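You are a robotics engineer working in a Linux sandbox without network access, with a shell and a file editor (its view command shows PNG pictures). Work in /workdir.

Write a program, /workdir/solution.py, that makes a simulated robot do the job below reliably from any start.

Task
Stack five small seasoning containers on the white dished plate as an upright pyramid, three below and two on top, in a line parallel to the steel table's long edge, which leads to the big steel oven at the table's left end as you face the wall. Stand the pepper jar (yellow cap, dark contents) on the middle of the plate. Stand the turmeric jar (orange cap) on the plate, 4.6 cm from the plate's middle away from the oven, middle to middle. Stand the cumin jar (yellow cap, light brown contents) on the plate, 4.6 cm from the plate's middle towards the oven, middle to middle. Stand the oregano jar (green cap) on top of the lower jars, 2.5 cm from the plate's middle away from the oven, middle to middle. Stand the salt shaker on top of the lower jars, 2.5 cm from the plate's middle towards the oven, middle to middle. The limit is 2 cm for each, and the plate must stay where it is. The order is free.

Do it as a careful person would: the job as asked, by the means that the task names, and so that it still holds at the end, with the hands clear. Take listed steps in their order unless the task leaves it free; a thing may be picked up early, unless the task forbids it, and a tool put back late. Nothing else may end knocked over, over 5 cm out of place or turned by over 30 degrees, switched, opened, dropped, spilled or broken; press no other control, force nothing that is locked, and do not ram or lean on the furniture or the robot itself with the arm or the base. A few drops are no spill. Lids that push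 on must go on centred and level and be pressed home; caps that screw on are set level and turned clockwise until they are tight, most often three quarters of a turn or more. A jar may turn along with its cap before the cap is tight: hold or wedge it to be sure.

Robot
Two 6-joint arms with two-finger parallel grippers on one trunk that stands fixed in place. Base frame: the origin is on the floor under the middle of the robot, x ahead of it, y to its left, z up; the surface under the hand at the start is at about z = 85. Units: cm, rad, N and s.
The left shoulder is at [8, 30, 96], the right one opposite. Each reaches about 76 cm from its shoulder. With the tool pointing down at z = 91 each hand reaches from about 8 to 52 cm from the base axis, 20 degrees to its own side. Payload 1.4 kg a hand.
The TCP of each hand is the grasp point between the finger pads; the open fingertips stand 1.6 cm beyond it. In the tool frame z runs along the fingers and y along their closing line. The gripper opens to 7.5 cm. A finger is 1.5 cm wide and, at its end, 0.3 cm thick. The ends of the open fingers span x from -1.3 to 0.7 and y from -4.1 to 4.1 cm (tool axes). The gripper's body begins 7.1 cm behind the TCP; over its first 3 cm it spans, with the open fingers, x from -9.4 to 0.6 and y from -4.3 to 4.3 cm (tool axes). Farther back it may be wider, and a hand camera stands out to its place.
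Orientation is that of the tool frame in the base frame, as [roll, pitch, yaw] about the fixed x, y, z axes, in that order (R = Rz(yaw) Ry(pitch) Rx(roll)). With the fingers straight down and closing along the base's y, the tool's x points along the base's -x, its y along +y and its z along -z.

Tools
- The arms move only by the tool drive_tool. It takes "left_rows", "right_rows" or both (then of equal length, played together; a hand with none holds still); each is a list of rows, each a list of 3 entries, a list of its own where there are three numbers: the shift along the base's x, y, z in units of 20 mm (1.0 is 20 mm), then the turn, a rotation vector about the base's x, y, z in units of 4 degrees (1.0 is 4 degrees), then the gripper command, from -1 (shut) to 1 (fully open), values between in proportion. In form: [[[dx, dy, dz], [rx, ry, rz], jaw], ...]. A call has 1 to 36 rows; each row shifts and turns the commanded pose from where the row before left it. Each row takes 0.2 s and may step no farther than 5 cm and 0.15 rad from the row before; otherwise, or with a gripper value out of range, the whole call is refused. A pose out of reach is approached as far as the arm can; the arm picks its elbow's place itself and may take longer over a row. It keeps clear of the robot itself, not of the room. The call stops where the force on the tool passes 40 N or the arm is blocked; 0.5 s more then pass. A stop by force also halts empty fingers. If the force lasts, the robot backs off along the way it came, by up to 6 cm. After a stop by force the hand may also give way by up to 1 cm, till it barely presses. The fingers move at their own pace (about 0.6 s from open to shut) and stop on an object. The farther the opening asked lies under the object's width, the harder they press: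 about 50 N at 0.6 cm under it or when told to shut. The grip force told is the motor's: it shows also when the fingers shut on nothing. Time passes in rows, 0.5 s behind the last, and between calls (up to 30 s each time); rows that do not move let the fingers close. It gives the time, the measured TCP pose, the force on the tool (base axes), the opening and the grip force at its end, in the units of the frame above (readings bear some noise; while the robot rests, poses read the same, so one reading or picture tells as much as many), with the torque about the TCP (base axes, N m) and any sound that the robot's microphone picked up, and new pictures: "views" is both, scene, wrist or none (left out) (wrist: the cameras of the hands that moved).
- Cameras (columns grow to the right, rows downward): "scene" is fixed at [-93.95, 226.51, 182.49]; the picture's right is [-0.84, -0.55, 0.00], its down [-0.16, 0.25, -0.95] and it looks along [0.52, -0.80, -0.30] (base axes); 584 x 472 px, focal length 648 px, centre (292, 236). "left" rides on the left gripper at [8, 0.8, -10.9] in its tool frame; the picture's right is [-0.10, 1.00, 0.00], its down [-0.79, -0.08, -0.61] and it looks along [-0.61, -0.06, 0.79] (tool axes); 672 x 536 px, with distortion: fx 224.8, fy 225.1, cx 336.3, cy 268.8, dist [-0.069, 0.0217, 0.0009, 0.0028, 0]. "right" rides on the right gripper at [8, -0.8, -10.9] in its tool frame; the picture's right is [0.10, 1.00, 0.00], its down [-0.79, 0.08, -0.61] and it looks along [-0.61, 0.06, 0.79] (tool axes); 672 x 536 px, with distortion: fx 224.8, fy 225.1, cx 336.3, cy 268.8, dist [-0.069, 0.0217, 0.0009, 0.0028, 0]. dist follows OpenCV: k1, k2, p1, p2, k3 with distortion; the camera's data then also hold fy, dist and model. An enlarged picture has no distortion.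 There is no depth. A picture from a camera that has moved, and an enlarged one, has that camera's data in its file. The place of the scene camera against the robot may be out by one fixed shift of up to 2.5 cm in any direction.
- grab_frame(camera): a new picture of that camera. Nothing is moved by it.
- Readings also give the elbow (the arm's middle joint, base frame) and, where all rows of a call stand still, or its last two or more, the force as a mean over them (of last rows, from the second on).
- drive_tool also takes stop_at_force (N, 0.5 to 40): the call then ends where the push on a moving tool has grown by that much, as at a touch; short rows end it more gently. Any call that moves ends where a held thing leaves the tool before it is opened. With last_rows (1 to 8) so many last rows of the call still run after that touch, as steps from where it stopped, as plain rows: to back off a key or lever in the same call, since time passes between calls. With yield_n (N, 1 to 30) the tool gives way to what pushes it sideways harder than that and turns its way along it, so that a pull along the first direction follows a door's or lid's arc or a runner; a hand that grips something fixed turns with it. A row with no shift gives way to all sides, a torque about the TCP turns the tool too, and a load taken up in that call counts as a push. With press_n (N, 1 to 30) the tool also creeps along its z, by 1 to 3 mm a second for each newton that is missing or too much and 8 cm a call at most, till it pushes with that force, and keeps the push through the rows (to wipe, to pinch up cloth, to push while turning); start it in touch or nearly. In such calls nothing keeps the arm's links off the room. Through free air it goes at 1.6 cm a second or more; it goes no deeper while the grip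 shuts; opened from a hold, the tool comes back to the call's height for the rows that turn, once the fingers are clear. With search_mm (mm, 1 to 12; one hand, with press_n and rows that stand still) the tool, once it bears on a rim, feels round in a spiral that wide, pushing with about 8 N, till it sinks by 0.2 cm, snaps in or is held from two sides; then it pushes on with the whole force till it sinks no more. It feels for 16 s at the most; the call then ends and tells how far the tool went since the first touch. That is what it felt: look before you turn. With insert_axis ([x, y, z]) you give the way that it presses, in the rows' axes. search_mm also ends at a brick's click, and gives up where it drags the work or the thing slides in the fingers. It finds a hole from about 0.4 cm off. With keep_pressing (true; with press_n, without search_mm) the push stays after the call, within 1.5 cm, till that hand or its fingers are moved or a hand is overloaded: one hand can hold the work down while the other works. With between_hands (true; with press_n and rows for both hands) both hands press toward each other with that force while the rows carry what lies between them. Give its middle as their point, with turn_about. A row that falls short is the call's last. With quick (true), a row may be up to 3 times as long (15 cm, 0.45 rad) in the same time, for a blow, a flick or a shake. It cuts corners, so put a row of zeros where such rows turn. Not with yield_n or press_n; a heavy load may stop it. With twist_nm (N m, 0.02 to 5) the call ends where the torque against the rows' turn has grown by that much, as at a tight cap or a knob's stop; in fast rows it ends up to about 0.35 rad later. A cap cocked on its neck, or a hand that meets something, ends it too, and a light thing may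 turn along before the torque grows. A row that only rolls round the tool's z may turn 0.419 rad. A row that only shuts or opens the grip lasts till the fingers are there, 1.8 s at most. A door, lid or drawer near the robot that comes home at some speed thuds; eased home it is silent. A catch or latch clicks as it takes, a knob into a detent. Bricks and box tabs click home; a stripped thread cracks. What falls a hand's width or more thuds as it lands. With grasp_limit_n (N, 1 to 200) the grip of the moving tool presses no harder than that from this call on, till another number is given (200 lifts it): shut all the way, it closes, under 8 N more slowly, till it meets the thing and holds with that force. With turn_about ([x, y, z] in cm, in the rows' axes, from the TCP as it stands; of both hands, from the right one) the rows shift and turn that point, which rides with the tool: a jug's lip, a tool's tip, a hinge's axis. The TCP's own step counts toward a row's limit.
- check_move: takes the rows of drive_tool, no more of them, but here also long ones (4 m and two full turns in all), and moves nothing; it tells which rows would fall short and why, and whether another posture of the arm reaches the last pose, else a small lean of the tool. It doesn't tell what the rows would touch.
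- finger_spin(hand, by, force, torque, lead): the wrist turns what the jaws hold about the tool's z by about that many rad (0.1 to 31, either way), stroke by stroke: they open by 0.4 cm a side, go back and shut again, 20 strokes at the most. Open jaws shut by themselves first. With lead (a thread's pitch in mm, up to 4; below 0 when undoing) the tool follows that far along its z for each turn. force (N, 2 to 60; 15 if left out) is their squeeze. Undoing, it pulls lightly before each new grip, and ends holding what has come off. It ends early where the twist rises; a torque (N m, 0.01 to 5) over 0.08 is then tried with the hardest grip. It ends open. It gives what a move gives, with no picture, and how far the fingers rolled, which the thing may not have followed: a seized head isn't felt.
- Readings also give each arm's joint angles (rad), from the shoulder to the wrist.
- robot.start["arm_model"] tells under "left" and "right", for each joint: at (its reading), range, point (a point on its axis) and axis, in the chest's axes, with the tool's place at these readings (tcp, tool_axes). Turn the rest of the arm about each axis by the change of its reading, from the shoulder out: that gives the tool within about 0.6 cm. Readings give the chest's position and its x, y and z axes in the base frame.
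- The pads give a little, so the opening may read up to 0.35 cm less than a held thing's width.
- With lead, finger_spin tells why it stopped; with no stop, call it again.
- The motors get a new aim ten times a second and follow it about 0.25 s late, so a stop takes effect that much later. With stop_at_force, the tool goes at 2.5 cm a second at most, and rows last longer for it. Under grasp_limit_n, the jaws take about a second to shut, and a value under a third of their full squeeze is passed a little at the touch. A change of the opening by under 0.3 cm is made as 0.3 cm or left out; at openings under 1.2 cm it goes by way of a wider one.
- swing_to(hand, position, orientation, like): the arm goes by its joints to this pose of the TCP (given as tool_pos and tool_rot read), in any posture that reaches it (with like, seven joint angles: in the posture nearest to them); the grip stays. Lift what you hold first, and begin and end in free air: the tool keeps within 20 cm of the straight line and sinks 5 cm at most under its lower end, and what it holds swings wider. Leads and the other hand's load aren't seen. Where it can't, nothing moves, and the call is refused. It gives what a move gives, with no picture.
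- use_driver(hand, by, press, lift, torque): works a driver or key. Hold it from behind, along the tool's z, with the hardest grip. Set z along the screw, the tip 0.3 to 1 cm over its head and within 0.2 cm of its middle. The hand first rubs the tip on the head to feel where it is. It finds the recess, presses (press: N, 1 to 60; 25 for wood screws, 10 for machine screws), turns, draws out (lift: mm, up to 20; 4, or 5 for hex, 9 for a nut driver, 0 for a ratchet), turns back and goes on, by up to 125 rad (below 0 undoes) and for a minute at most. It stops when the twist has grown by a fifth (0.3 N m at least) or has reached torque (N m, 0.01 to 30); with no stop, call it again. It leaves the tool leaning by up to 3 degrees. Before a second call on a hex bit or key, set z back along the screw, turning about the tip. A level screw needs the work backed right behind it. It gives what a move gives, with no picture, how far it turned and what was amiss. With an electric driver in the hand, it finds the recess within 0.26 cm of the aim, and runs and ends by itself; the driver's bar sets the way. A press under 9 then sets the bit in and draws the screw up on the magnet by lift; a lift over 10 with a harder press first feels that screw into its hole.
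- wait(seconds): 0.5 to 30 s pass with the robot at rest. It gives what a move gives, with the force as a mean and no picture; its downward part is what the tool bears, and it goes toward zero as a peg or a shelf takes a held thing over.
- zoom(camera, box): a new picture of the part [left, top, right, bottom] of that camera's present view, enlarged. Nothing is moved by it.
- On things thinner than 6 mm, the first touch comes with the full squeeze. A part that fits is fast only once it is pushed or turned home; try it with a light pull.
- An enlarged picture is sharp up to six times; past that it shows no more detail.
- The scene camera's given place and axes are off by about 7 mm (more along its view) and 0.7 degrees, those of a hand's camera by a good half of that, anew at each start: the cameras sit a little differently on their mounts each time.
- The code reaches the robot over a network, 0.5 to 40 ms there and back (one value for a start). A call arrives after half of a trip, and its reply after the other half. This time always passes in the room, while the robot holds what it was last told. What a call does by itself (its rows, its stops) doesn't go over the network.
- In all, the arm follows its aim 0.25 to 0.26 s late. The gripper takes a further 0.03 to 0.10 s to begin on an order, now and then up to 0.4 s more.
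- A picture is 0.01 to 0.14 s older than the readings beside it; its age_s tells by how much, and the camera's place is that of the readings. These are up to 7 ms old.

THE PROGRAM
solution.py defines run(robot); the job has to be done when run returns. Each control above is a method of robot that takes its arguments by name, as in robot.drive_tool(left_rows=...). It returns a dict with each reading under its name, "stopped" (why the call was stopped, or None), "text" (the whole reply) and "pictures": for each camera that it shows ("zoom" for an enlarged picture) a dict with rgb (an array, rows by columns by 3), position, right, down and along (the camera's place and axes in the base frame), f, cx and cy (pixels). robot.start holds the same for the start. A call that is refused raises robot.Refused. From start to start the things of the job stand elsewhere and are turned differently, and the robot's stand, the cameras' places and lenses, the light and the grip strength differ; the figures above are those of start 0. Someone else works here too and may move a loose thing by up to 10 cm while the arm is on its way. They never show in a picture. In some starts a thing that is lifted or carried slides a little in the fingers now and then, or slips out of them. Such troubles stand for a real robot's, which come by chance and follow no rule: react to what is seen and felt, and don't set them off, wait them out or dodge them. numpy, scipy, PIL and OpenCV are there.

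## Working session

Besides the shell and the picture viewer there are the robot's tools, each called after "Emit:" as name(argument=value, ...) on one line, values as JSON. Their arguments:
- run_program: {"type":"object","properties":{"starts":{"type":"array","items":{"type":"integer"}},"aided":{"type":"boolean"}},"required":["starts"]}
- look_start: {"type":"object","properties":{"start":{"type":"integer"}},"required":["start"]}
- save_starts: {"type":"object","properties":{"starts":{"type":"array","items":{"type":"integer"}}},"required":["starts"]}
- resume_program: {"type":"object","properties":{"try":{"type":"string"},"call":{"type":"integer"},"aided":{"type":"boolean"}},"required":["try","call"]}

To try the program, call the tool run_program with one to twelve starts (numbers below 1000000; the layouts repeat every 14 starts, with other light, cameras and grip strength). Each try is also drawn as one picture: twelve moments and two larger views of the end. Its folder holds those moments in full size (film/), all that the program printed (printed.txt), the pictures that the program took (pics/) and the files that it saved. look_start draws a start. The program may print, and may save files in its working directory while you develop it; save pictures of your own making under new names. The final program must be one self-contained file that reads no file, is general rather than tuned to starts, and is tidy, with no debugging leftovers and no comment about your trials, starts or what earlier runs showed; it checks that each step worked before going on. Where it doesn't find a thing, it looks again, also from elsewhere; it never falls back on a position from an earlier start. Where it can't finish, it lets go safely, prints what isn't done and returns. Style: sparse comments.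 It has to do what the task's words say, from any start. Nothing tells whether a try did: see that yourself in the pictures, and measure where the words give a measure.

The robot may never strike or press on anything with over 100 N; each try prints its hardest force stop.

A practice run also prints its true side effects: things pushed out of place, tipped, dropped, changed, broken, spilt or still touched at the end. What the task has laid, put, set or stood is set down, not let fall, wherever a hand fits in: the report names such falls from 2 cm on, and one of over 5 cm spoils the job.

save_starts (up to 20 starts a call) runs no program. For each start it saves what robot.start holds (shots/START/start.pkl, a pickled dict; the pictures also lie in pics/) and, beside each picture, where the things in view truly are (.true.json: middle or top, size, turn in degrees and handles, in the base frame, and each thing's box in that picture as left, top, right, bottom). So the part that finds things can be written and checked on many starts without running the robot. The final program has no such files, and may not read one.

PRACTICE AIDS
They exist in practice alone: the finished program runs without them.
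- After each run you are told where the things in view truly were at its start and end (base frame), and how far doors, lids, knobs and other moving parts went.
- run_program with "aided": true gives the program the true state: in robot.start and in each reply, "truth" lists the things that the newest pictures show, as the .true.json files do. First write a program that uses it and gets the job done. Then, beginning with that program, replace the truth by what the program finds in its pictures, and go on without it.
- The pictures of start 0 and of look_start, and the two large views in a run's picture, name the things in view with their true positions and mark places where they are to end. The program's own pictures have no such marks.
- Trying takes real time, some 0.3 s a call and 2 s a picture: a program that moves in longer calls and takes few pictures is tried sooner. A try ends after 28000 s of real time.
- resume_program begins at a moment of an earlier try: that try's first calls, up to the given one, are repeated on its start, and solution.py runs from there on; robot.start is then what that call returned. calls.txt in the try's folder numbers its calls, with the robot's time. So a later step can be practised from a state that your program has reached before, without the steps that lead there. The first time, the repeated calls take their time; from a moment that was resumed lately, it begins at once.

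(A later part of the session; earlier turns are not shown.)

```bash
cd /workdir; awk '/transfer \(salt/{f=1} f' runs/010_start2/notes.txt | grep -v "route\|widest" | cut -c1-200 | head -95
```

```text
[124 170s]    transfer (salt,[49.3  10.93 95.89]) -> (1.35,left,[58.11 32.55 92.42 51.    0.  ])
[124 170s] >> pick (left,salt,[58.11 32.55 92.42 51.    0.  ])
[125 172s]       drive l 11 [ 51.97  32.44 102.27  50.95  -0.08] w 7.51 F [-4.4, 1.1, -0.4]  
[126 172s]    obs 52 l   ore 0.8 -0.9,1.0,-0.0 | sal 1.0 -1.5,0.8,0.0 | tim 1.0 -1.1,1.1,0.0 | pla 1.0 -1.1,0.7,-0.0
[127 174s]       drive l 2 [ 52.13  32.53 102.52  51.08  -0.05] w 6.5 F [-1.0, -0.2, -0.1]  
[128 178s]       drive l 19 [57.86 32.53 95.87 50.5  -0.32] w 6.5 F [-4.6, 1.0, -0.1]  
[129 179s]       drive l 2 [58.22 32.4  95.9  51.13  0.28] w 6.5 F [-8.2, 0.0, -0.8]  
[130 179s]    obs 53 l   ore 0.8 -0.9,1.0,-0.0 | sal 0.9 -1.5,0.9,0.0 | tim 1.0 -1.1,1.1,0.0 | pla 1.0 -1.1,0.7,-0.0
[131 181s]       drive l 8 [58.3  32.5  92.51 51.43 -0.11] w 6.5 F [1.5, -0.3, 2.4]  
[132 182s]       drive l 2 [58.16 32.55 92.34 50.9   0.08] w 6.5 F [-2.4, -0.2, 0.2]  
[133 182s]    obs 54 l   ore 0.8 -0.9,1.0,-0.0 | sal 0.8 -1.5,0.9,0.0 | tim 1.0 -1.1,1.1,0.0 | pla 1.0 -1.1,0.7,-0.0
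[134 184s]       drive l 2 [58.03 32.59 92.17 50.43  0.12] w 3.4 F [-3.6, 0.4, 0.3]  
[135 186s]       drive l 6 [57.73 32.6  93.5  48.95  0.1 ] w 3.28 F [2.9, 0.5, -3.3]  
[136 186s]    obs 55 l   ore 0.9 -0.8,1.0,-0.0 | sal* 0.8 -1.5,1.0,0.0 t4/2 | tim 1.0 -1.1,1.1,0.0 | pla 1.0 -1.1,0.7,-0.0
[136 186s]    pick (left,salt,[58.11 32.55 92.42 51.    0.  ]) -> True
[136 186s] >> place (salt,,1.)
[136 186s]    delivery (salt,[49.32 10.91 95.89]) -> (1.35,-24.)
[137 190s]       drive l 14 [ 53.42  23.27  93.45  50.84 -11.62] w 3.26 F [5.4, -0.1, -0.8]  
[138 193s]       drive l 15 [ 53.63  23.04 104.94  51.12 -11.65] w 3.26 F [-0.5, 0.0, -3.1]  
[139 197s]       drive l 15 [ 49.    13.31 105.04  53.   -23.65] w 3.26 F [4.1, -0.9, 0.2]  
[140 197s]    obs 56 l   pep 1.0 -1.0,0.6,-0.0 | cum 1.0 -1.1,0.7,-0.0 t1/0 | tur 0.9 -1.0,0.6,0.0 | sal* 0.8 -1.1,0.7,0.0 t2/2 | tim 1.0 -1.1,1.1,0.0 | pla 1.0 -1.1,0.7,-0.0
[141 197s]    obs 57 r z pep 0.9 -1.1,0.6,-0.0 | cum 1.0 -1.1,0.7,-0.0 t1/0 | tur 0.9 -1.0,0.6,0.0 | sal* 1.0 -1.2,0.7,0.0 t3/2 | tim 1.0 -1.1,1.1,0.0 | pla 1.0 -1.1,0.7,-0.0
[142 199s]       drive l 5 [ 49.04  11.54 104.54  50.35 -24.34] w 3.26 F [-6.1, 2.7, -4.7]  
[143 199s]    obs 58 l   pep 1.0 -1.0,0.6,-0.0 | cum 1.0 -1.1,0.7,-0.0 | tur 1.0 -1.0,0.6,0.0 | sal* 0.9 -1.1,0.7,-0.0 t2/1 | tim 1.0 -1.1,1.1,0.0 | pla 1.0 -1.1,0.7,-0.0
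[144 199s]    obs 59 r z pep 1.0 -1.1,0.6,-0.0 | cum 1.0 -1.1,0.7,-0.0 | tur 1.0 -1.0,0.6,0.0 | sal* 1.0 -1.0,0.8,-0.0 t2/1 | tim 1.0 -1.1,1.1,0.0 | pla 1.0 -1.1,0.7,-0.0
[145 200s]       drive l 4 [ 49.03  10.83 103.92  50.67 -23.9 ] w 3.26 F [-0.4, -0.6, 0.9]  
[146 201s]       drive l 2 [ 49.01  10.73 103.69  50.5  -23.97] w 3.26 F [0.0, 0.5, 0.0]  
[147 201s]    obs 60 l   pep 1.0 -1.0,0.6,-0.0 | cum 1.0 -1.1,0.7,-0.0 | tur 0.9 -1.0,0.6,0.0 | sal* 0.7 -1.1,0.7,0.1 t1/1 | tim 1.0 -1.1,1.1,0.0 | pla 1.0 -1.1,0.6,-0.0
[148 201s]    obs 61 r z pep 1.0 -1.1,0.6,-0.0 | cum 1.0 -1.1,0.7,-0.0 | tur 0.9 -1.0,0.6,0.0 | sal* 1.0 -1.0,0.6,0.1 t1/1 | tim 1.0 -1.2,1.1,0.0 | pla 1.0 -1.1,0.7,-0.0
[149 203s]       drive l 2 [ 49.1   10.86 103.74  50.67 -24.24] w 3.26 F [0.1, -1.1, -1.1]  
[150 204s]       drive l 4 [ 49.32  10.87 103.34  51.23 -23.8 ] w 3.26 F [2.1, -1.7, 0.9]  
[151 204s]    obs 62 l   pep 1.0 -1.0,0.6,-0.0 | cum 1.0 -1.1,0.7,-0.0 | tur 0.9 -1.0,0.6,0.0 | sal* 0.8 -1.1,0.7,0.0 t1/0 | tim 1.0 -1.1,1.1,0.0 | pla 1.0 -1.1,0.7,-0.0
[152 204s]    obs 63 r z pep 0.7 -1.1,0.6,-0.0 | cum 1.0 -1.1,0.7,-0.0 | tur 1.0 -1.0,0.6,0.0 | sal* 1.0 -1.1,0.8,-0.0 t2/0 | tim 1.0 -1.2,1.1,0.0 | pla 1.0 -1.1,0.7,-0.0
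[153 205s]       drive l 2 [ 49.33  10.71 103.33  51.37 -23.98] w 5.26 F [1.8, -0.7, 1.6]  
[153 205s] >> withdraw (left)
[154 208s]       drive l 8 [ 49.39  10.7  106.91  52.06 -23.96] w 5.26 F [-3.6, 2.0, -3.1]  
[155 209s]       drive l 5 [ 43.84  13.09 108.58  51.6  -24.02] w 5.26 F [5.0, -2.8, 3.8]  
[156 210s]       drive l 2 [ 43.69  13.16 108.45  51.09 -23.97] w 7.45 F [0.5, -1.1, 0.2]  
[157 210s]    obs 64 l   pep 1.0 -1.0,0.7,-0.0 | cum 0.8 -1.2,0.7,-0.0 | tur 0.9 -1.0,0.7,0.0 | sal 0.8 -0.9,0.7,-0.2 | tim 1.0 -1.2,1.2,0.0 | pla 1.0 -1.1,0.7,-0.0
[158 210s]    obs 65 r z pep 0.8 -1.0,0.6,-0.0 | cum 1.0 -1.1,0.7,-0.0 | tur 0.9 -1.0,0.7,0.0 | sal 1.0 -1.1,0.8,-0.0 t1/0 | tim 1.0 -1.1,1.2,0.0 | pla 1.0 -1.1,0.7,-0.0
[159 214s]       drive l 15 [ 36.15  38.37 111.    55.8  -29.96] w 7.45 F [-0.7, -2.7, -3.2]  
[159 214s]    transfer (oregano,[49.27  5.67 95.91]) -> (1.25,right,[68.74 -1.14 94.39 67.   24.  ])
[159 214s] >> pick (right,oregano,[68.74 -1.14 94.39 67.   24.  ])
[160 220s]       drive r 25 [ 63.2   -3.62 103.31  67.76  24.05] w 7.51 F [-5.7, -3.5, -1.7]  
[161 220s]    obs 66 r   ore 0.9 -0.9,1.1,-0.0 | tim 1.0 -1.1,1.2,0.0
[162 221s]       drive r 2 [ 63.18  -3.8  103.32  67.52  23.62] w 7.09 F [-6.5, -2.6, -1.0]  
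[163 224s]       drive r 17 [68.72 -0.86 98.05 67.37 24.14] w 7.09 F [-7.6, -4.4, -1.3]  
[164 224s]    obs 67 r   ore 0.8 -1.0,1.0,-0.0 | tim 0.9 -1.1,1.2,0.0
[165 227s]       drive r 9 [68.64 -1.24 94.38 66.83 23.63] w 7.09 F [-6.7, -2.6, 1.1]  
[166 228s]       drive r 2 [68.59 -0.94 94.34 67.08 24.17] w 7.09 F [-0.1, 0.1, 2.1]  
[167 229s]       drive r 2 [68.64 -1.21 94.23 66.82 23.94] w 7.09 F [-1.7, -1.2, -0.1]  
[168 230s]       drive r 2 [68.56 -1.03 94.24 66.7  24.12] w 7.09 F [-8.3, -2.9, -1.2]  
[169 231s]       drive r 2 [68.76 -1.16 94.4  67.44 23.61] w 7.09 F [-1.9, -0.9, -1.0]  
[170 232s]       drive r 2 [68.57 -1.05 94.38 66.65 24.22] w 7.09 F [-6.0, -3.0, -1.2]  
[171 232s]    obs 68 r   ore 0.6 -0.8,1.1,-0.0 | tim 0.9 -1.1,1.2,0.0
[172 232s]       drive r 2 [68.93 -1.14 95.   67.61 23.83] w 7.09 F [-2.4, -0.6, 0.6]  
[173 234s]       drive r 3 [68.8  -1.03 94.45 66.95 24.  ] w 7.09 F [-1.8, 0.0, 1.3]  
[174 236s]       drive r 2 [68.7  -1.01 93.86 66.4  24.13] w 3.83 F [-5.5, -2.5, 0.0]  
[175 238s]       drive r 6 [68.22 -1.24 94.22 63.9  24.13] w 3.82 F [-3.0, -2.1, -2.9]  
[176 238s]    obs 69 r   ore* 0.1 -0.8,1.0,-0.1 t3/3 | tim 0.9 -1.1,1.2,0.0
[176 238s]    pick (right,oregano,[68.74 -1.14 94.39 67.   24.  ]) -> True
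[176 238s] >> place (oregano,,-1.)
[176 238s]    delivery (oregano,[49.28  5.68 95.91]) -> (1.29,66.)
[177 242s]       drive r 17 [57.02 -5.83 94.43 65.44 44.49] w 3.82 F [5.6, 2.2, -1.8]  
[178 243s]       drive r 3 [56.15 -4.96 94.07 65.59 47.3 ] w 3.82 F [7.0, 2.7, -1.2]  
[179 247s]       drive r 16 [ 56.54  -4.76 106.64  65.21  47.12] w 3.82 F [-1.7, -1.1, -3.2]  
[180 250s]       drive r 16 [ 49.08   3.28 106.55  67.07  65.67] w 3.82 F [3.5, 1.8, -0.2]  
[181 250s]    obs 70 r   pep 0.2 -1.0,0.7,-0.0 | cum 0.4 -1.1,0.8,-0.0 | tur 0.9 -1.0,0.6,0.0 | ore* 0.1 -0.8,0.6,-0.1 t1/1 | sal 0.5 -1.0,0.8,-0.0 | tim 1.0 -1.1,1.2,0.0 | pla 1.0 -1.1,0.7,-0.0
[182 250s]    obs 71 l z cum 0.8 -1.1,0.7,-0.0 | tur 1.0 -1.0,0.7,0.0 | sal 0.6 -1.0,0.8,-0.0 | tim 1.0 -1.1,1.2,0.0 | pla 0.9 -1.1,0.7,-0.0
[183 252s]       drive r 5 [ 48.95   4.55 106.    65.96  66.11] w 3.82 F [-4.5, -3.2, -3.8]  
[184 253s]       drive r 2 [ 49.33   4.93 106.28  66.47  66.03] w 3.82 F [-2.6, -2.5, -2.2]  
[185 254s]       drive r 2 [ 49.33   4.73 105.78  66.11  65.57] w 3.82 F [2.0, 2.0, -0.4]  
[186 254s]    obs 72 r   pep 0.2 -1.0,0.7,-0.0 | cum 0.3 -1.1,0.7,-0.0 | tur 0.9 -1.0,0.6,0.0 | ore* 0.1 -1.0,0.7,0.0 t1/1 | sal 0.4 -1.0,0.8,-0.0 | tim 1.0 -1.1,1.2,0.0 | pla 0.9 -1.1,0.8,-0.0
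[186 254s]    discover (view) -> (pepper)
[186 254s]    obs 73 r   pep 0.2 -2.4,-1.7,-0.6 | cum 0.3 -1.1,0.7,-0.0 | tur 0.9 -1.0,0.6,0.0 | ore* 0.1 -1.0,0.7,0.0 t1/1 | sal 0.4 -1.0,0.8,-0.0 | tim 1.0 -1.1,1.2,0.0 | pla 0.8 -1.0,0.8,-0.0
[187 254s]    obs 74 l z cum 0.8 -1.1,0.7,-0.0 | tur 0.8 -1.0,0.7,0.0 | ore* 1.0 -1.0,0.7,0.0 t0/1 | sal 0.6 -1.0,0.8,-0.0 | tim 1.0 -1.1,1.2,0.0 | pla 1.0 -1.1,0.8,-0.0
[188 258s]       drive r 9 [ 48.51   8.33 105.28  65.73  65.64] w 3.82 F [-2.7, -2.8, -0.6]  
[189 258s]       drive r 2 [ 48.66   8.63 105.49  66.43  65.99] w 3.82 F [-8.1, -6.0, -4.8]  
[190 259s]       drive r 2 [ 48.6    8.59 105.37  66.34  66.33] w 3.82 F [0.0, -0.7, 0.7]  
[191 259s]    obs 75 r   pep 0.1 -2.1,-0.9,-0.6 | cum 0.5 -1.1,0.8,-0.0 | tur 1.0 -1.0,0.7,0.0 | ore* 0.4 -0.9,0.5,-0.1 t3/1 | tim 1.0 -1.2,1.2,0.0
[192 259s]    obs 76 l z cum 0.5 -1.1,0.8,-0.0 | tur 0.8 -1.0,0.7,0.0 | ore* 1.0 -1.0,0.6,-0.0 t1/1 | sal 0.2 -1.2,-1.5,-0.0 | tim 1.0 -1.1,1.2,0.0 | pla 0.9 -1.1,0.8,-0.0
[193 261s]       drive r 2 [ 48.54   8.65 105.14  66.25  65.85] w 3.82 F [7.6, 4.6, 1.6]  
[194 262s]       drive r 2 [ 48.35   8.79 105.01  65.85  65.97] w 3.82 F [0.3, 0.0, -4.1]  
[195 263s]       drive r 2 [ 48.61   8.63 105.38  66.4   65.86] w 3.82 F [6.5, 4.2, 0.3]  
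[196 264s]       drive r 2 [ 48.45   8.81 105.39  66.4   66.07] w 3.82 F [2.7, 0.9, -0.9]  
[197 264s]       drive r 2 [ 48.51   8.62 105.35  66.3   66.11] w 3.82 F [3.7, 2.5, -0.5]  
[198 266s]       drive r 5 [ 48.49   8.86 104.89  66.97  65.98] w 3.82 F [5.5, 3.1, 0.9]  
[199 266s]    obs 77 r   pep 0.1 -2.2,-1.0,-0.6 t0/1 | cum 0.2 -1.2,0.7,-0.0 t1/1 | tur 0.9 -1.0,0.7,0.0 | ore* 0.2 -1.0,0.5,-0.0 t1/1 | sal 0.2 -1.5,-1.9,-0.0 t0/1 | tim 1.0 -1.1,1.2,0.0 | pla 0.6 -1
[199 266s]    discover (view) -> (pepper)
[199 266s]    obs 78 r   pep 0.4 -0.8,1.7,-0.6 | cum 0.2 -1.2,0.7,-0.0 t1/1 | tur 1.0 -1.0,0.7,0.0 | ore* 0.2 -1.0,0.5,-0.0 t1/1 | sal 0.3 -1.5,-1.9,-0.0 t0/1 | tim 1.0 -1.1,1.2,0.0 | pla 0.8 -1.1,0.8
[200 266s]    obs 79 l z cum 0.6 -1.1,0.7,-0.0 t1/1 | tur 0.9 -1.0,0.7,0.0 | ore* 0.9 -1.1,0.5,-0.1 t3/1 | sal 0.2 -1.5,-1.9,-0.0 t0/1 | tim 1.0 -1.1,1.2,0.0 | pla 1.0 -1.1,0.8,-0.0
[201 268s]       drive r 2 [ 48.55   8.8  104.86  66.91  65.85] w 5.92 F [2.2, 1.2, -0.1]  
[201 268s] >> withdraw (right)
[202 270s]       drive r 8 [ 48.76   8.86 109.46  68.78  65.99] w 5.92 F [-5.1, -3.0, -2.1]  
[203 272s]       drive r 5 [ 46.09   3.37 109.77  66.65  66.04] w 5.92 F [2.7, 2.6, 0.9]  
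```

```bash
cd /workdir && ls && ls src dev runs && wc -l src/* && cat src/a_geometry.py src/b_vision.py
```

```text
__pycache__
dev
k0.py
pics
runs
shots
show_truth.py
solution.py
src
start0
dev:
build.sh
dbg.py
elib.py
kin.py
layouts.py
mont.py
spy.py
t1.py
t10.py
t11.py
t12.py
t13.py
t14.py
t15.py
t16.py
t17.py
t2.py
t3.py
t4.py
t5.py
t6.py
t7.py
t8.py
t9.py
v0.py

runs:
002_start10
003_start10
004_start13
004_start2
004_start6
006_start10
007_start2
008_start2
009_start0
009_start4
009_start6
009_start8
010_start1
010_start2
010_start4
010_start8

src:
a_geometry.py
b_vision.py
c_world.py
d_planner.py
e_job.py
  118 src/a_geometry.py
  310 src/b_vision.py
  424 src/c_world.py
  193 src/d_planner.py
  249 src/e_job.py
 1294 total
"""Stack five seasoning containers on the plate as a pyramid.

The hand cameras fit outline models of the things; one Kalman filter holds the
things' places and the arms' calibration. Units: cm, and rad inside.
A stance is [x, y, z, pitch, heading] of a level gripper, its angles in degrees.
"""
import copy
import itertools

import cv2
import numpy as np
from scipy.spatial.transform import Rotation

TABLE = 85.0
UP = np.array([0.0, 0.0, 1.0])
SIDE = {'left': 1, 'right': -1}

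UPPER_ARM, FOREARM, WRIST = 26.39, 25.22, 7.37
ELBOW_ZERO = 0.24
HAND = np.array([4.3, 0.0, 16.7])
JOINT_LOW = np.array([-2.5, -1.53, 0.0, -1.53, -1.53, -2.05])
JOINT_HIGH = np.array([2.5, 2.05, 2.8, 1.53, 1.53, 2.05])
JOINT_LAG = np.radians([0.18, 0.55, 0.4, 0.38, 0.25, 0.25])
OPEN = 7.5

# One finger's outline as the hand camera sees it: tool x, distance from the pad, tool z.
FINGER = np.array([
    (0.78, 1.88, -4.22), (0.77, 1.10, -2.32), (0.74, 0.69, -1.25), (0.69, 0.47, 0.22),
    (0.61, 0.25, 1.83), (0.45, 0.0, 1.60), (-0.43, 0.0, 1.68), (-1.35, -0.04, 0.49),
    (-2.74, 0.03, -1.09), (-4.48, 0.17, -3.01)])


class Trouble(Exception):
    """A step did not work."""


def unit(v):
    return v / np.maximum(np.linalg.norm(v, axis=-1, keepdims=True), 1e-9)


def turn(rotvec):
    return Rotation.from_rotvec(rotvec).as_matrix()


def turn_between(start, end):
    return Rotation.from_matrix(end @ np.swapaxes(start, -1, -2)).as_rotvec()


def about(axis, angle):
    """Rotation matrices about base axis number `axis`."""
    i, j = (axis + 1) % 3, (axis + 2) % 3
    m = np.zeros(np.shape(angle) + (3, 3))
    m[..., axis, axis] = 1
    m[..., i, i] = m[..., j, j] = np.cos(angle)
    m[..., j, i] = np.sin(angle)
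    m[..., i, j] = -np.sin(angle)
    return m


def pose_of(stance):
    stance = np.asarray(stance, float)
    pitch, heading = np.radians(stance[..., 3]), np.radians(stance[..., 4])
    return stance[..., :3], about(2, heading) @ about(1, np.pi - pitch)


def stance_of(pos, rot):
    heading = np.arctan2(-rot[0, 1], rot[1, 1])
    pitch = np.arctan2(-rot[2, 0], -rot[2, 2])
    return np.r_[pos, np.degrees([pitch, heading])]


def forward(hand, q):
    """Tool position and axes, and a point and an axis for each joint."""
    base = np.array([6.0, 30.0 * SIDE[hand], 96.0])
    plane = about(2, q[..., 0])
    upper = plane @ about(1, q[..., 1])
    fore = upper @ about(1, q[..., 2])
    link = fore @ about(1, q[..., 3] + ELBOW_ZERO)
    rot = link @ about(0, -q[..., 4]) @ about(2, q[..., 5])
    shoulder = base + 2.0 * plane[..., 0]
    elbow = shoulder + UPPER_ARM * upper[..., 2]
    knuckle = elbow + FOREARM * fore[..., 2]
    wrist = knuckle + WRIST * link[..., 2]
    points = [base, shoulder, elbow, knuckle, wrist, wrist]
    axes = [UP, plane[..., 1], plane[..., 1], plane[..., 1], -link[..., 0], rot[..., 2]]
    return wrist + rot @ HAND, rot, points, axes


def inverse(hand, pos, rot):
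    """Joint angles for a tool pose, and the reach that is left over."""
    wrist = pos - rot @ HAND - [6.0, 30.0 * SIDE[hand], 96.0]
    swing = np.arctan2(wrist[..., 1], wrist[..., 0])
    local = about(2, -swing) @ rot
    yaw = np.arcsin(np.clip(local[..., 1, 2], -1, 1))
    lean = np.arctan2(local[..., 0, 2], local[..., 2, 2]) % (2 * np.pi)
    roll = np.arctan2(local[..., 1, 0], local[..., 1, 1])
    out = np.hypot(wrist[..., 0], wrist[..., 1]) - 2.0 - WRIST * np.sin(lean)
    high = wrist[..., 2] - WRIST * np.cos(lean)
    span = np.hypot(out, high)
    cosine = (span ** 2 - UPPER_ARM ** 2 - FOREARM ** 2) / (2 * UPPER_ARM * FOREARM)
    bend = np.arccos(np.clip(cosine, -1, 1))
    lift = np.arctan2(out, high) - np.arctan2(FOREARM * np.sin(bend), UPPER_ARM + FOREARM * np.cos(bend))
    q = np.stack([swing, lift, bend, lean - lift - bend - ELBOW_ZERO, yaw, roll], -1)
    return q, UPPER_ARM + FOREARM - span


def frame_facing(axis, toward):
    """Rows: the direction across `axis` nearest to `toward`, sideways, and `axis`."""
    side = unit(np.cross(axis, toward + 1e-6))
    return np.stack([np.cross(side, axis), side, axis + 0 * side], -2)


def rings(profile, angles):
    return np.array([(r * np.cos(a), r * np.sin(a), z) for r, z in profile for a in angles])


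def angle_between(a, b):
    return np.degrees(np.arccos(np.clip(unit(a) @ unit(b), -1, 1)))


# Profiles are (radius, height above the foot).
JAR_CAP = [(1.90, 8.5), (1.95, 8.6), (1.95, 10.1), (1.88, 10.25), (1.75, 10.3)]
JAR_BODY = [(1.90, 0.03), (2.07, 0.17), (2.14, 0.5), (2.14, 7.0), (1.85, 8.5)]
JAR_LABEL = (1.0, 5.7)
SALT_CAP = [(1.63, 6.65), (1.63, 7.7), (1.45, 8.1), (0.6, 8.7)]
SALT_BODY = [(2.1, 0.0), (1.85, 5.5), (1.55, 6.65)]
SALT_FILL = [(1.83, 0.4), (1.67, 5.0)]
TIMER_CAP = [(3.05, 4.9), (2.9, 5.6), (2.0, 6.1)]
TIMER_BODY = [(3.1, 0.0), (3.1, 4.9)]
PLATE_RIM = (10.0, 2.0)
PLATE_FLOOR = 0.62

CIRCLE = np.linspace(0, 2 * np.pi, 48, endpoint=False)
HUES = {'yellow': (40, 62, 0.55), 'orange': (14, 29, 0.55), 'green': (105, 155, 0.33), 'red': (-14, 8, 0.5)}
TINTS = {'yellow': (0.5, 0.5, -1.0), 'orange': (1.0, -0.5, -0.5), 'green': (-1.2, 1.8, -0.6),
         'red': (1.0, -0.5, -0.5), 'white': (0.2, 0.3, 0.5)}


class View:
    """A hand camera's picture; pos and rot are the present estimate of its true pose."""

    def __init__(self, picture, gains):
        self.rgb = picture['rgb'].astype(np.float32) * gains
        self.soft = cv2.GaussianBlur(self.rgb, (0, 0), 0.7)
        self.hsv = cv2.cvtColor(self.soft / 255, cv2.COLOR_RGB2HSV)
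        self.hsv[..., 0] = (self.hsv[..., 0] + 30) % 360 - 30
        self.size = np.array(self.rgb.shape[1::-1])
        self.focal = np.array([picture['f'], picture.get('fy', picture['f'])])
        self.centre = np.array([picture['cx'], picture['cy']]) - 0.5
        self.dist = np.array(picture.get('dist', np.zeros(5)), float)
        self.pos = np.array(picture['position'], float)
        self.rot = Rotation.from_matrix(np.transpose([picture[k] for k in ('right', 'down', 'along')])).as_matrix()
        self.patches = {colour: self.blobs(colour) for colour in HUES}

    def depth(self, points):
        return (points - self.pos) @ self.rot[:, 2]

    def project(self, points):
        local = (points - self.pos) @ self.rot
        depth = np.maximum(local[..., 2], 0.3)
        x, y = np.clip(local[..., 0] / depth, -3, 3), np.clip(local[..., 1] / depth, -3, 3)
        k1, k2, p1, p2, k3 = self.dist
        r = x * x + y * y
        gain = 1 + r * (k1 + r * (k2 + r * k3))
        bent = np.stack([x * gain + 2 * p1 * x * y + p2 * (r + 2 * x * x),
                         y * gain + 2 * p2 * x * y + p1 * (r + 2 * y * y)], -1)
        return bent * self.focal + self.centre

    def rays(self, pixels):
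        flat = ((np.reshape(pixels, (-1, 1, 2)) - self.centre) / self.focal).astype(np.float64)
        flat = cv2.undistortPointsIter(flat, np.eye(3), self.dist, None, None, (3, 30, 1e-7))[:, 0]
        return unit(np.c_[flat, np.ones(len(flat))] @ self.rot.T)

    def inside(self, pixels, border=3):
        return ((pixels > border) & (pixels < self.size - 1 - border)).all(-1)

    def pick(self, image, pixels):
        """Nearest-pixel lookup."""
        index = np.clip(np.rint(pixels).astype(int), 0, self.size - 1)
        return image[index[..., 1], index[..., 0]]

    def coloured(self, colour):
        low, high, saturation = HUES[colour]
        hue = self.hsv[..., 0]
        return (hue > low) & (hue < high) & (self.hsv[..., 1] > saturation) & (self.hsv[..., 2] > 0.12)

    def blobs(self, colour):
        """Centres and areas of the patches of one cap colour, largest first."""
        mask = cv2.morphologyEx(self.coloured(colour).astype(np.uint8), cv2.MORPH_OPEN, np.ones((3, 3), np.uint8))
        count, labels, stats, centres = cv2.connectedComponentsWithStats(mask)
        found = []
        for i in range(1, count):
            left, top, width, height, area = stats[i]
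            if area < 25:
                continue
            box = np.s_[top:top + height, left:left + width]
            value = np.median(self.hsv[box][labels[box] == i, 2])
            if value > (0.15 if colour == 'green' else 0.27):
                found.append((centres[i], area))
        return sorted(found, key=lambda blob: -blob[1])

    def polygon(self, points):
        return cv2.convexHull(self.project(points).astype(np.float32))[:, 0]

    def silhouette(self, points, count):
        """Evenly spread points of a convex cloud's outline, and their outward normals in the picture."""
        local = (points - self.pos) @ self.rot
        flat = (local[:, :2] / np.maximum(local[:, 2:], 0.3)).astype(np.float32)
        hull = cv2.convexHull(flat, returnPoints=False)[:, 0]
        hull = np.r_[hull, hull[0]]
        way = np.r_[0, np.cumsum(np.linalg.norm(np.diff(flat[hull], axis=0), axis=1))]
        at = (np.arange(count)[:, None] + [0.5, 0.2, 0.8]) / count * way[-1]
        spots = np.stack([np.interp(at, way, points[hull, k]) for k in range(3)], -1)
        pixels = self.project(spots)
        return spots[:, 0], self.normals(pixels[:, 2] - pixels[:, 1], pixels[:, 0] - pixels[:, 0].mean(0))

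    def curve(self, points, outward):
        """Normals in the picture of a curve, on the side of the directions `outward`."""
        pixels = self.project(points)
        return self.normals(np.gradient(pixels, axis=0), self.project(points + 0.1 * outward) - pixels)

    @staticmethod
    def normals(tangents, outward):
        normals = unit(np.c_[tangents[:, 1], -tangents[:, 0]])
        return normals * np.where((normals * outward).sum(1) < 0, -1, 1)[:, None]

    def edges(self, pixels, normals, reach, tint):
        """Offsets along the normals to the best edges within reach, and their contrast."""
        steps = np.arange(-np.ceil(reach.max()) - 1, np.ceil(reach.max()) + 1.1, 0.5)
        lines = pixels[:, None] + steps[:, None] * normals[:, None]
        colours = 0
        for slide in (-1.0, 0.0, 1.0):
            grid = (lines + slide * normals[:, None, ::-1] * [1, -1]).astype(np.float32)
            colours += cv2.remap(self.soft, grid, None, cv2.INTER_LINEAR, borderMode=cv2.BORDER_REPLICATE) / 3
        drop = colours[:, :-2] - colours[:, 2:]
        drop = drop @ TINTS[tint] if tint else np.linalg.norm(drop, axis=-1) / np.sqrt(3)
        steps = steps[1:-1]
        nearness = np.exp(-0.7 * (steps / reach[:, None]) ** 2) * (abs(steps) <= reach[:, None])
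        peak = (drop >= np.roll(drop, 1, 1)) & (drop >= np.roll(drop, -1, 1))
        score = (drop * nearness * peak)[:, 1:-1]
        best, row = score.argmax(1) + 1, np.arange(len(pixels))
        before, top, after = drop[row, best - 1], drop[row, best], drop[row, best + 1]
        offsets = steps[best] + 0.25 * (before - after) / np.minimum(before - 2 * top + after, -1e-3)
        return offsets, top * (score.max(1) > 0)


def finger_points(width, side):
    return FINGER * [1, side, 1] + [0, side * width / 2, 0]


def find_camera_shift(views, mount):
    """How far the camera sits from its nominal place, from the outline of the open fingers."""
    view = copy.copy(views[0])
    view.pos, view.rot = mount
    share = np.array([0.125, 0.375, 0.625, 0.875])[:, None, None]
    corners = [finger_points(OPEN, side) for side in (-1, 1)]
    points = np.concatenate([(c[:-1] + share * np.diff(c, axis=0)).reshape(-1, 3) for c in corners])
    along = np.concatenate([np.tile(np.diff(c, axis=0), (len(share), 1)) for c in corners])
    tangents = unit(view.project(points + 0.01 * along) - view.project(points))
    slopes = []
    for other in views:
        grey = cv2.GaussianBlur(np.log(other.rgb.mean(2) + 12), (0, 0), 0.9)
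        slopes.append(np.dstack([cv2.Sobel(grey, -1, 1, 0), cv2.Sobel(grey, -1, 0, 1)]))
    shift = np.zeros(3)
    for spans, steps in (((1.0, 1.0, 2.0), (0.08, 0.08, 0.2)), ((0.1, 0.1, 0.24), (0.02, 0.02, 0.04))):
        ranges = [np.arange(-span, span + 1e-6, step) for span, step in zip(spans, steps)]
        shifts = shift + np.stack(np.meshgrid(*ranges), -1).reshape(-1, 3) @ view.rot.T
        pixels = view.project(points - shifts[:, None]).astype(np.float32)
        score = 0
        for slope in slopes:
            gx, gy = np.moveaxis(cv2.remap(slope, pixels, None, cv2.INTER_LINEAR), -1, 0)
            across = abs(gx * tangents[:, 1] - gy * tangents[:, 0])
            lengthwise = abs(gx * tangents[:, 0] + gy * tangents[:, 1])
            score = score + np.sqrt(np.maximum(across - lengthwise, 0)).mean(1)
        shift = shifts[score.argmax()]
    return shift


class Thing:
    """A body of revolution. Its state is its foot and a tilt, in the base frame or its holder's."""
    tiers = [(3.2, 6.2)]

    def __init__(self, world, name, colour, body, cap):
        self.world, self.name, self.colour = world, name, colour
        self.index = world.reserve(6)
        self.body, self.cap = rings(body, CIRCLE), rings(cap, CIRCLE)
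        self.radius = max(r for r, _ in body + cap)
        self.height = cap[-1][1]
        self.cap_height = (cap[0][1] + cap[-1][1]) / 2
        self.rest_axis = UP
        self.holder = None
        self.known = False
        self.misses = 0

    def local(self):
        state = self.world.state[self.index]
        return state[:3], turn(state[3:]) @ self.rest_axis

    def pose(self):
        foot, axis = self.local()
        if self.holder:
            pos, rot = self.holder.pose()
            return pos + rot @ foot, rot @ axis
        return foot.copy(), axis

    @property
    def foot(self):
        return self.pose()[0]

    @property
    def missing(self):
        return not self.known or self.misses > 0

    def put(self, foot, axis=UP, spread=(3.0, 3.0, 0.02), tilt=0.1, holder=None):
        """Start the estimate anew; spread in cm and tilt in degrees are its uncertainty."""
        self.holder, self.known, self.misses = holder, True, 0
        if holder:
            pos, rot = holder.pose()
            foot, axis = (foot - pos) @ rot, axis @ rot
        self.rest_axis = np.array(axis, float)
        self.world.forget(self.index, np.r_[foot, 0, 0, 0])
        self.loosen(spread, tilt)

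    def drop(self):
        """It has left the fingers: expect it on the table below."""
        self.put(np.r_[self.foot[:2], TABLE])
        self.misses = 1

    def loosen(self, spread, tilt=0.0):
        """Add uncertainty; the tilt is about the cap for a held thing, else about the foot."""
        axis = self.rest_axis
        across = np.eye(3) - np.outer(axis, axis)
        lever = np.cross(np.eye(3), -axis * self.cap_height * bool(self.holder)).T
        swing = np.r_[lever @ across, across] * np.radians(tilt)
        self.world.cov[self.index, self.index] += swing @ swing.T + np.diag(np.r_[np.ones(3) * spread, 0, 0, 0] ** 2)

    def twists(self):
        """How each entry of the state moves this thing: rows are shift at the origin, then turn."""
        twists = self.holder.twists() if self.holder else np.zeros((6, len(self.world.state)))
        rot = self.holder.pose()[1] if self.holder else np.eye(3)
        twists[:, self.index] = np.block([[rot, np.cross(self.foot, rot.T).T], [np.zeros((3, 3)), rot]])
        return twists

    def posts(self):
        """Upright cylinders (x, y, radius, bottom, top) that cover it."""
        foot, axis = self.pose()
        if axis[2] > 0.95:
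            return [(*(foot + axis * height)[:2], radius, 0.0, foot[2] + height) for radius, height in self.tiers]
        centres = foot + np.outer(np.linspace(1.0, self.height - 1.0, 6), axis)
        return [(x, y, self.radius, 0.0, z + self.radius) for x, y, z in centres]

    def frame(self, view):
        foot, axis = self.pose()
        return foot, frame_facing(axis, view.pos - foot)

    def outlines(self, view):
        """Edges to look for: points, normals, tint, model error in cm, part (0 body, 1 cap)."""
        foot, frame = self.frame(view)
        points, normals = view.silhouette(foot + self.cap @ frame, 40)
        local = (points - foot) @ frame.T
        keep = (local[:, 0] > -0.3) | (local[:, 2] > self.cap[0, 2] + 0.2)
        return [(points[keep], normals[keep], self.colour, 0.02 if self.colour in HUES else 0.08, 1)]


class Jar(Thing):
    grip_height, grip_width = 9.4, 3.9
    tiers = [(2.15, 8.0), (1.95, 10.3)]

    def __init__(self, world, name, colour):
        super().__init__(world, name, colour, JAR_BODY, JAR_CAP)
        self.shades = []

    def outlines(self, view):
        foot, frame = self.frame(view)
        points, normals = view.silhouette(foot + self.body @ frame, 44)
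        keep = (points - foot) @ frame[2] < 6.6
        parts = super().outlines(view) + [(points[keep], normals[keep], None, 0.07, 0)]
        for height, outward in zip(JAR_LABEL, (-frame[2], frame[2])):
            points = foot + rings([(2.15, height)], np.linspace(-1.05, 1.05, 9)) @ frame
            parts.append((points, view.curve(points, outward), 'white', 0.04, 0))
        return parts

    def note_contents(self, view, labels):
        """Record how light the contents look above the label, against the cap."""
        foot, frame = self.frame(view)
        reds = []
        for part, profile in enumerate(([(2.1, 6.1), (2.1, 6.4)], [(1.95, 9.0), (1.95, 9.7)])):
            pixels = view.project(foot + rings(profile, np.linspace(-0.8, 0.8, 7)) @ frame)
            clear = view.inside(pixels) & (view.pick(labels, pixels) == self.world.label(self, part))
            if clear.sum() < 8:
                return
            reds.append(np.median(view.pick(view.soft, pixels[clear])[:, 0]))
        self.shades.append(reds[0] / (reds[1] + 1))


class Shaker(Thing):
    grip_height, grip_width = 7.4, 3.3
    tiers = [(2.1, 5.5), (1.65, 8.1), (0.9, 8.8)]

    def __init__(self, world):
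        super().__init__(world, 'salt', None, SALT_BODY, SALT_CAP)
        self.fill = rings(SALT_FILL, CIRCLE)
        sides = [np.pi / 2, -np.pi / 2]
        heights = (1.0, 2.0, 3.3, 4.3)
        front = (-0.6, -0.2, 0.2, 0.6)
        self.probe_in = np.r_[rings([(1.3, z) for z in heights], sides), rings([(1.8, 1.0)], front)]
        self.probe_out = np.r_[rings([(2.3, z) for z in heights], sides), rings([(2.2, 0.0)], front)]
        self.probe_groups = np.r_[[0, 1] * len(heights), [2] * len(front)]

    def outlines(self, view):
        foot, frame = self.frame(view)
        return super().outlines(view) + [(*view.silhouette(foot + self.fill @ frame, 44), 'white', 0.04, 0)]


class Plate(Thing):
    tiers = [PLATE_RIM]

    def __init__(self, world):
        super().__init__(world, 'plate', None, [(6.0, 0.0), PLATE_RIM], [PLATE_RIM])
        radius, height = PLATE_RIM
        self.probe_in = rings([(radius - 0.7, height)], CIRCLE[::2])
        self.probe_out = rings([(radius + 0.7, height)], CIRCLE[::2])
        self.probe_groups = np.arange(24) // 6

    def outlines(self, view):
        foot, frame = self.frame(view)
        points = foot + rings([PLATE_RIM], np.linspace(0, 2 * np.pi, 96, endpoint=False)) @ frame
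        return [(points, view.curve(points, unit(points - points.mean(0))), 'white', 0.05, 1)]
```

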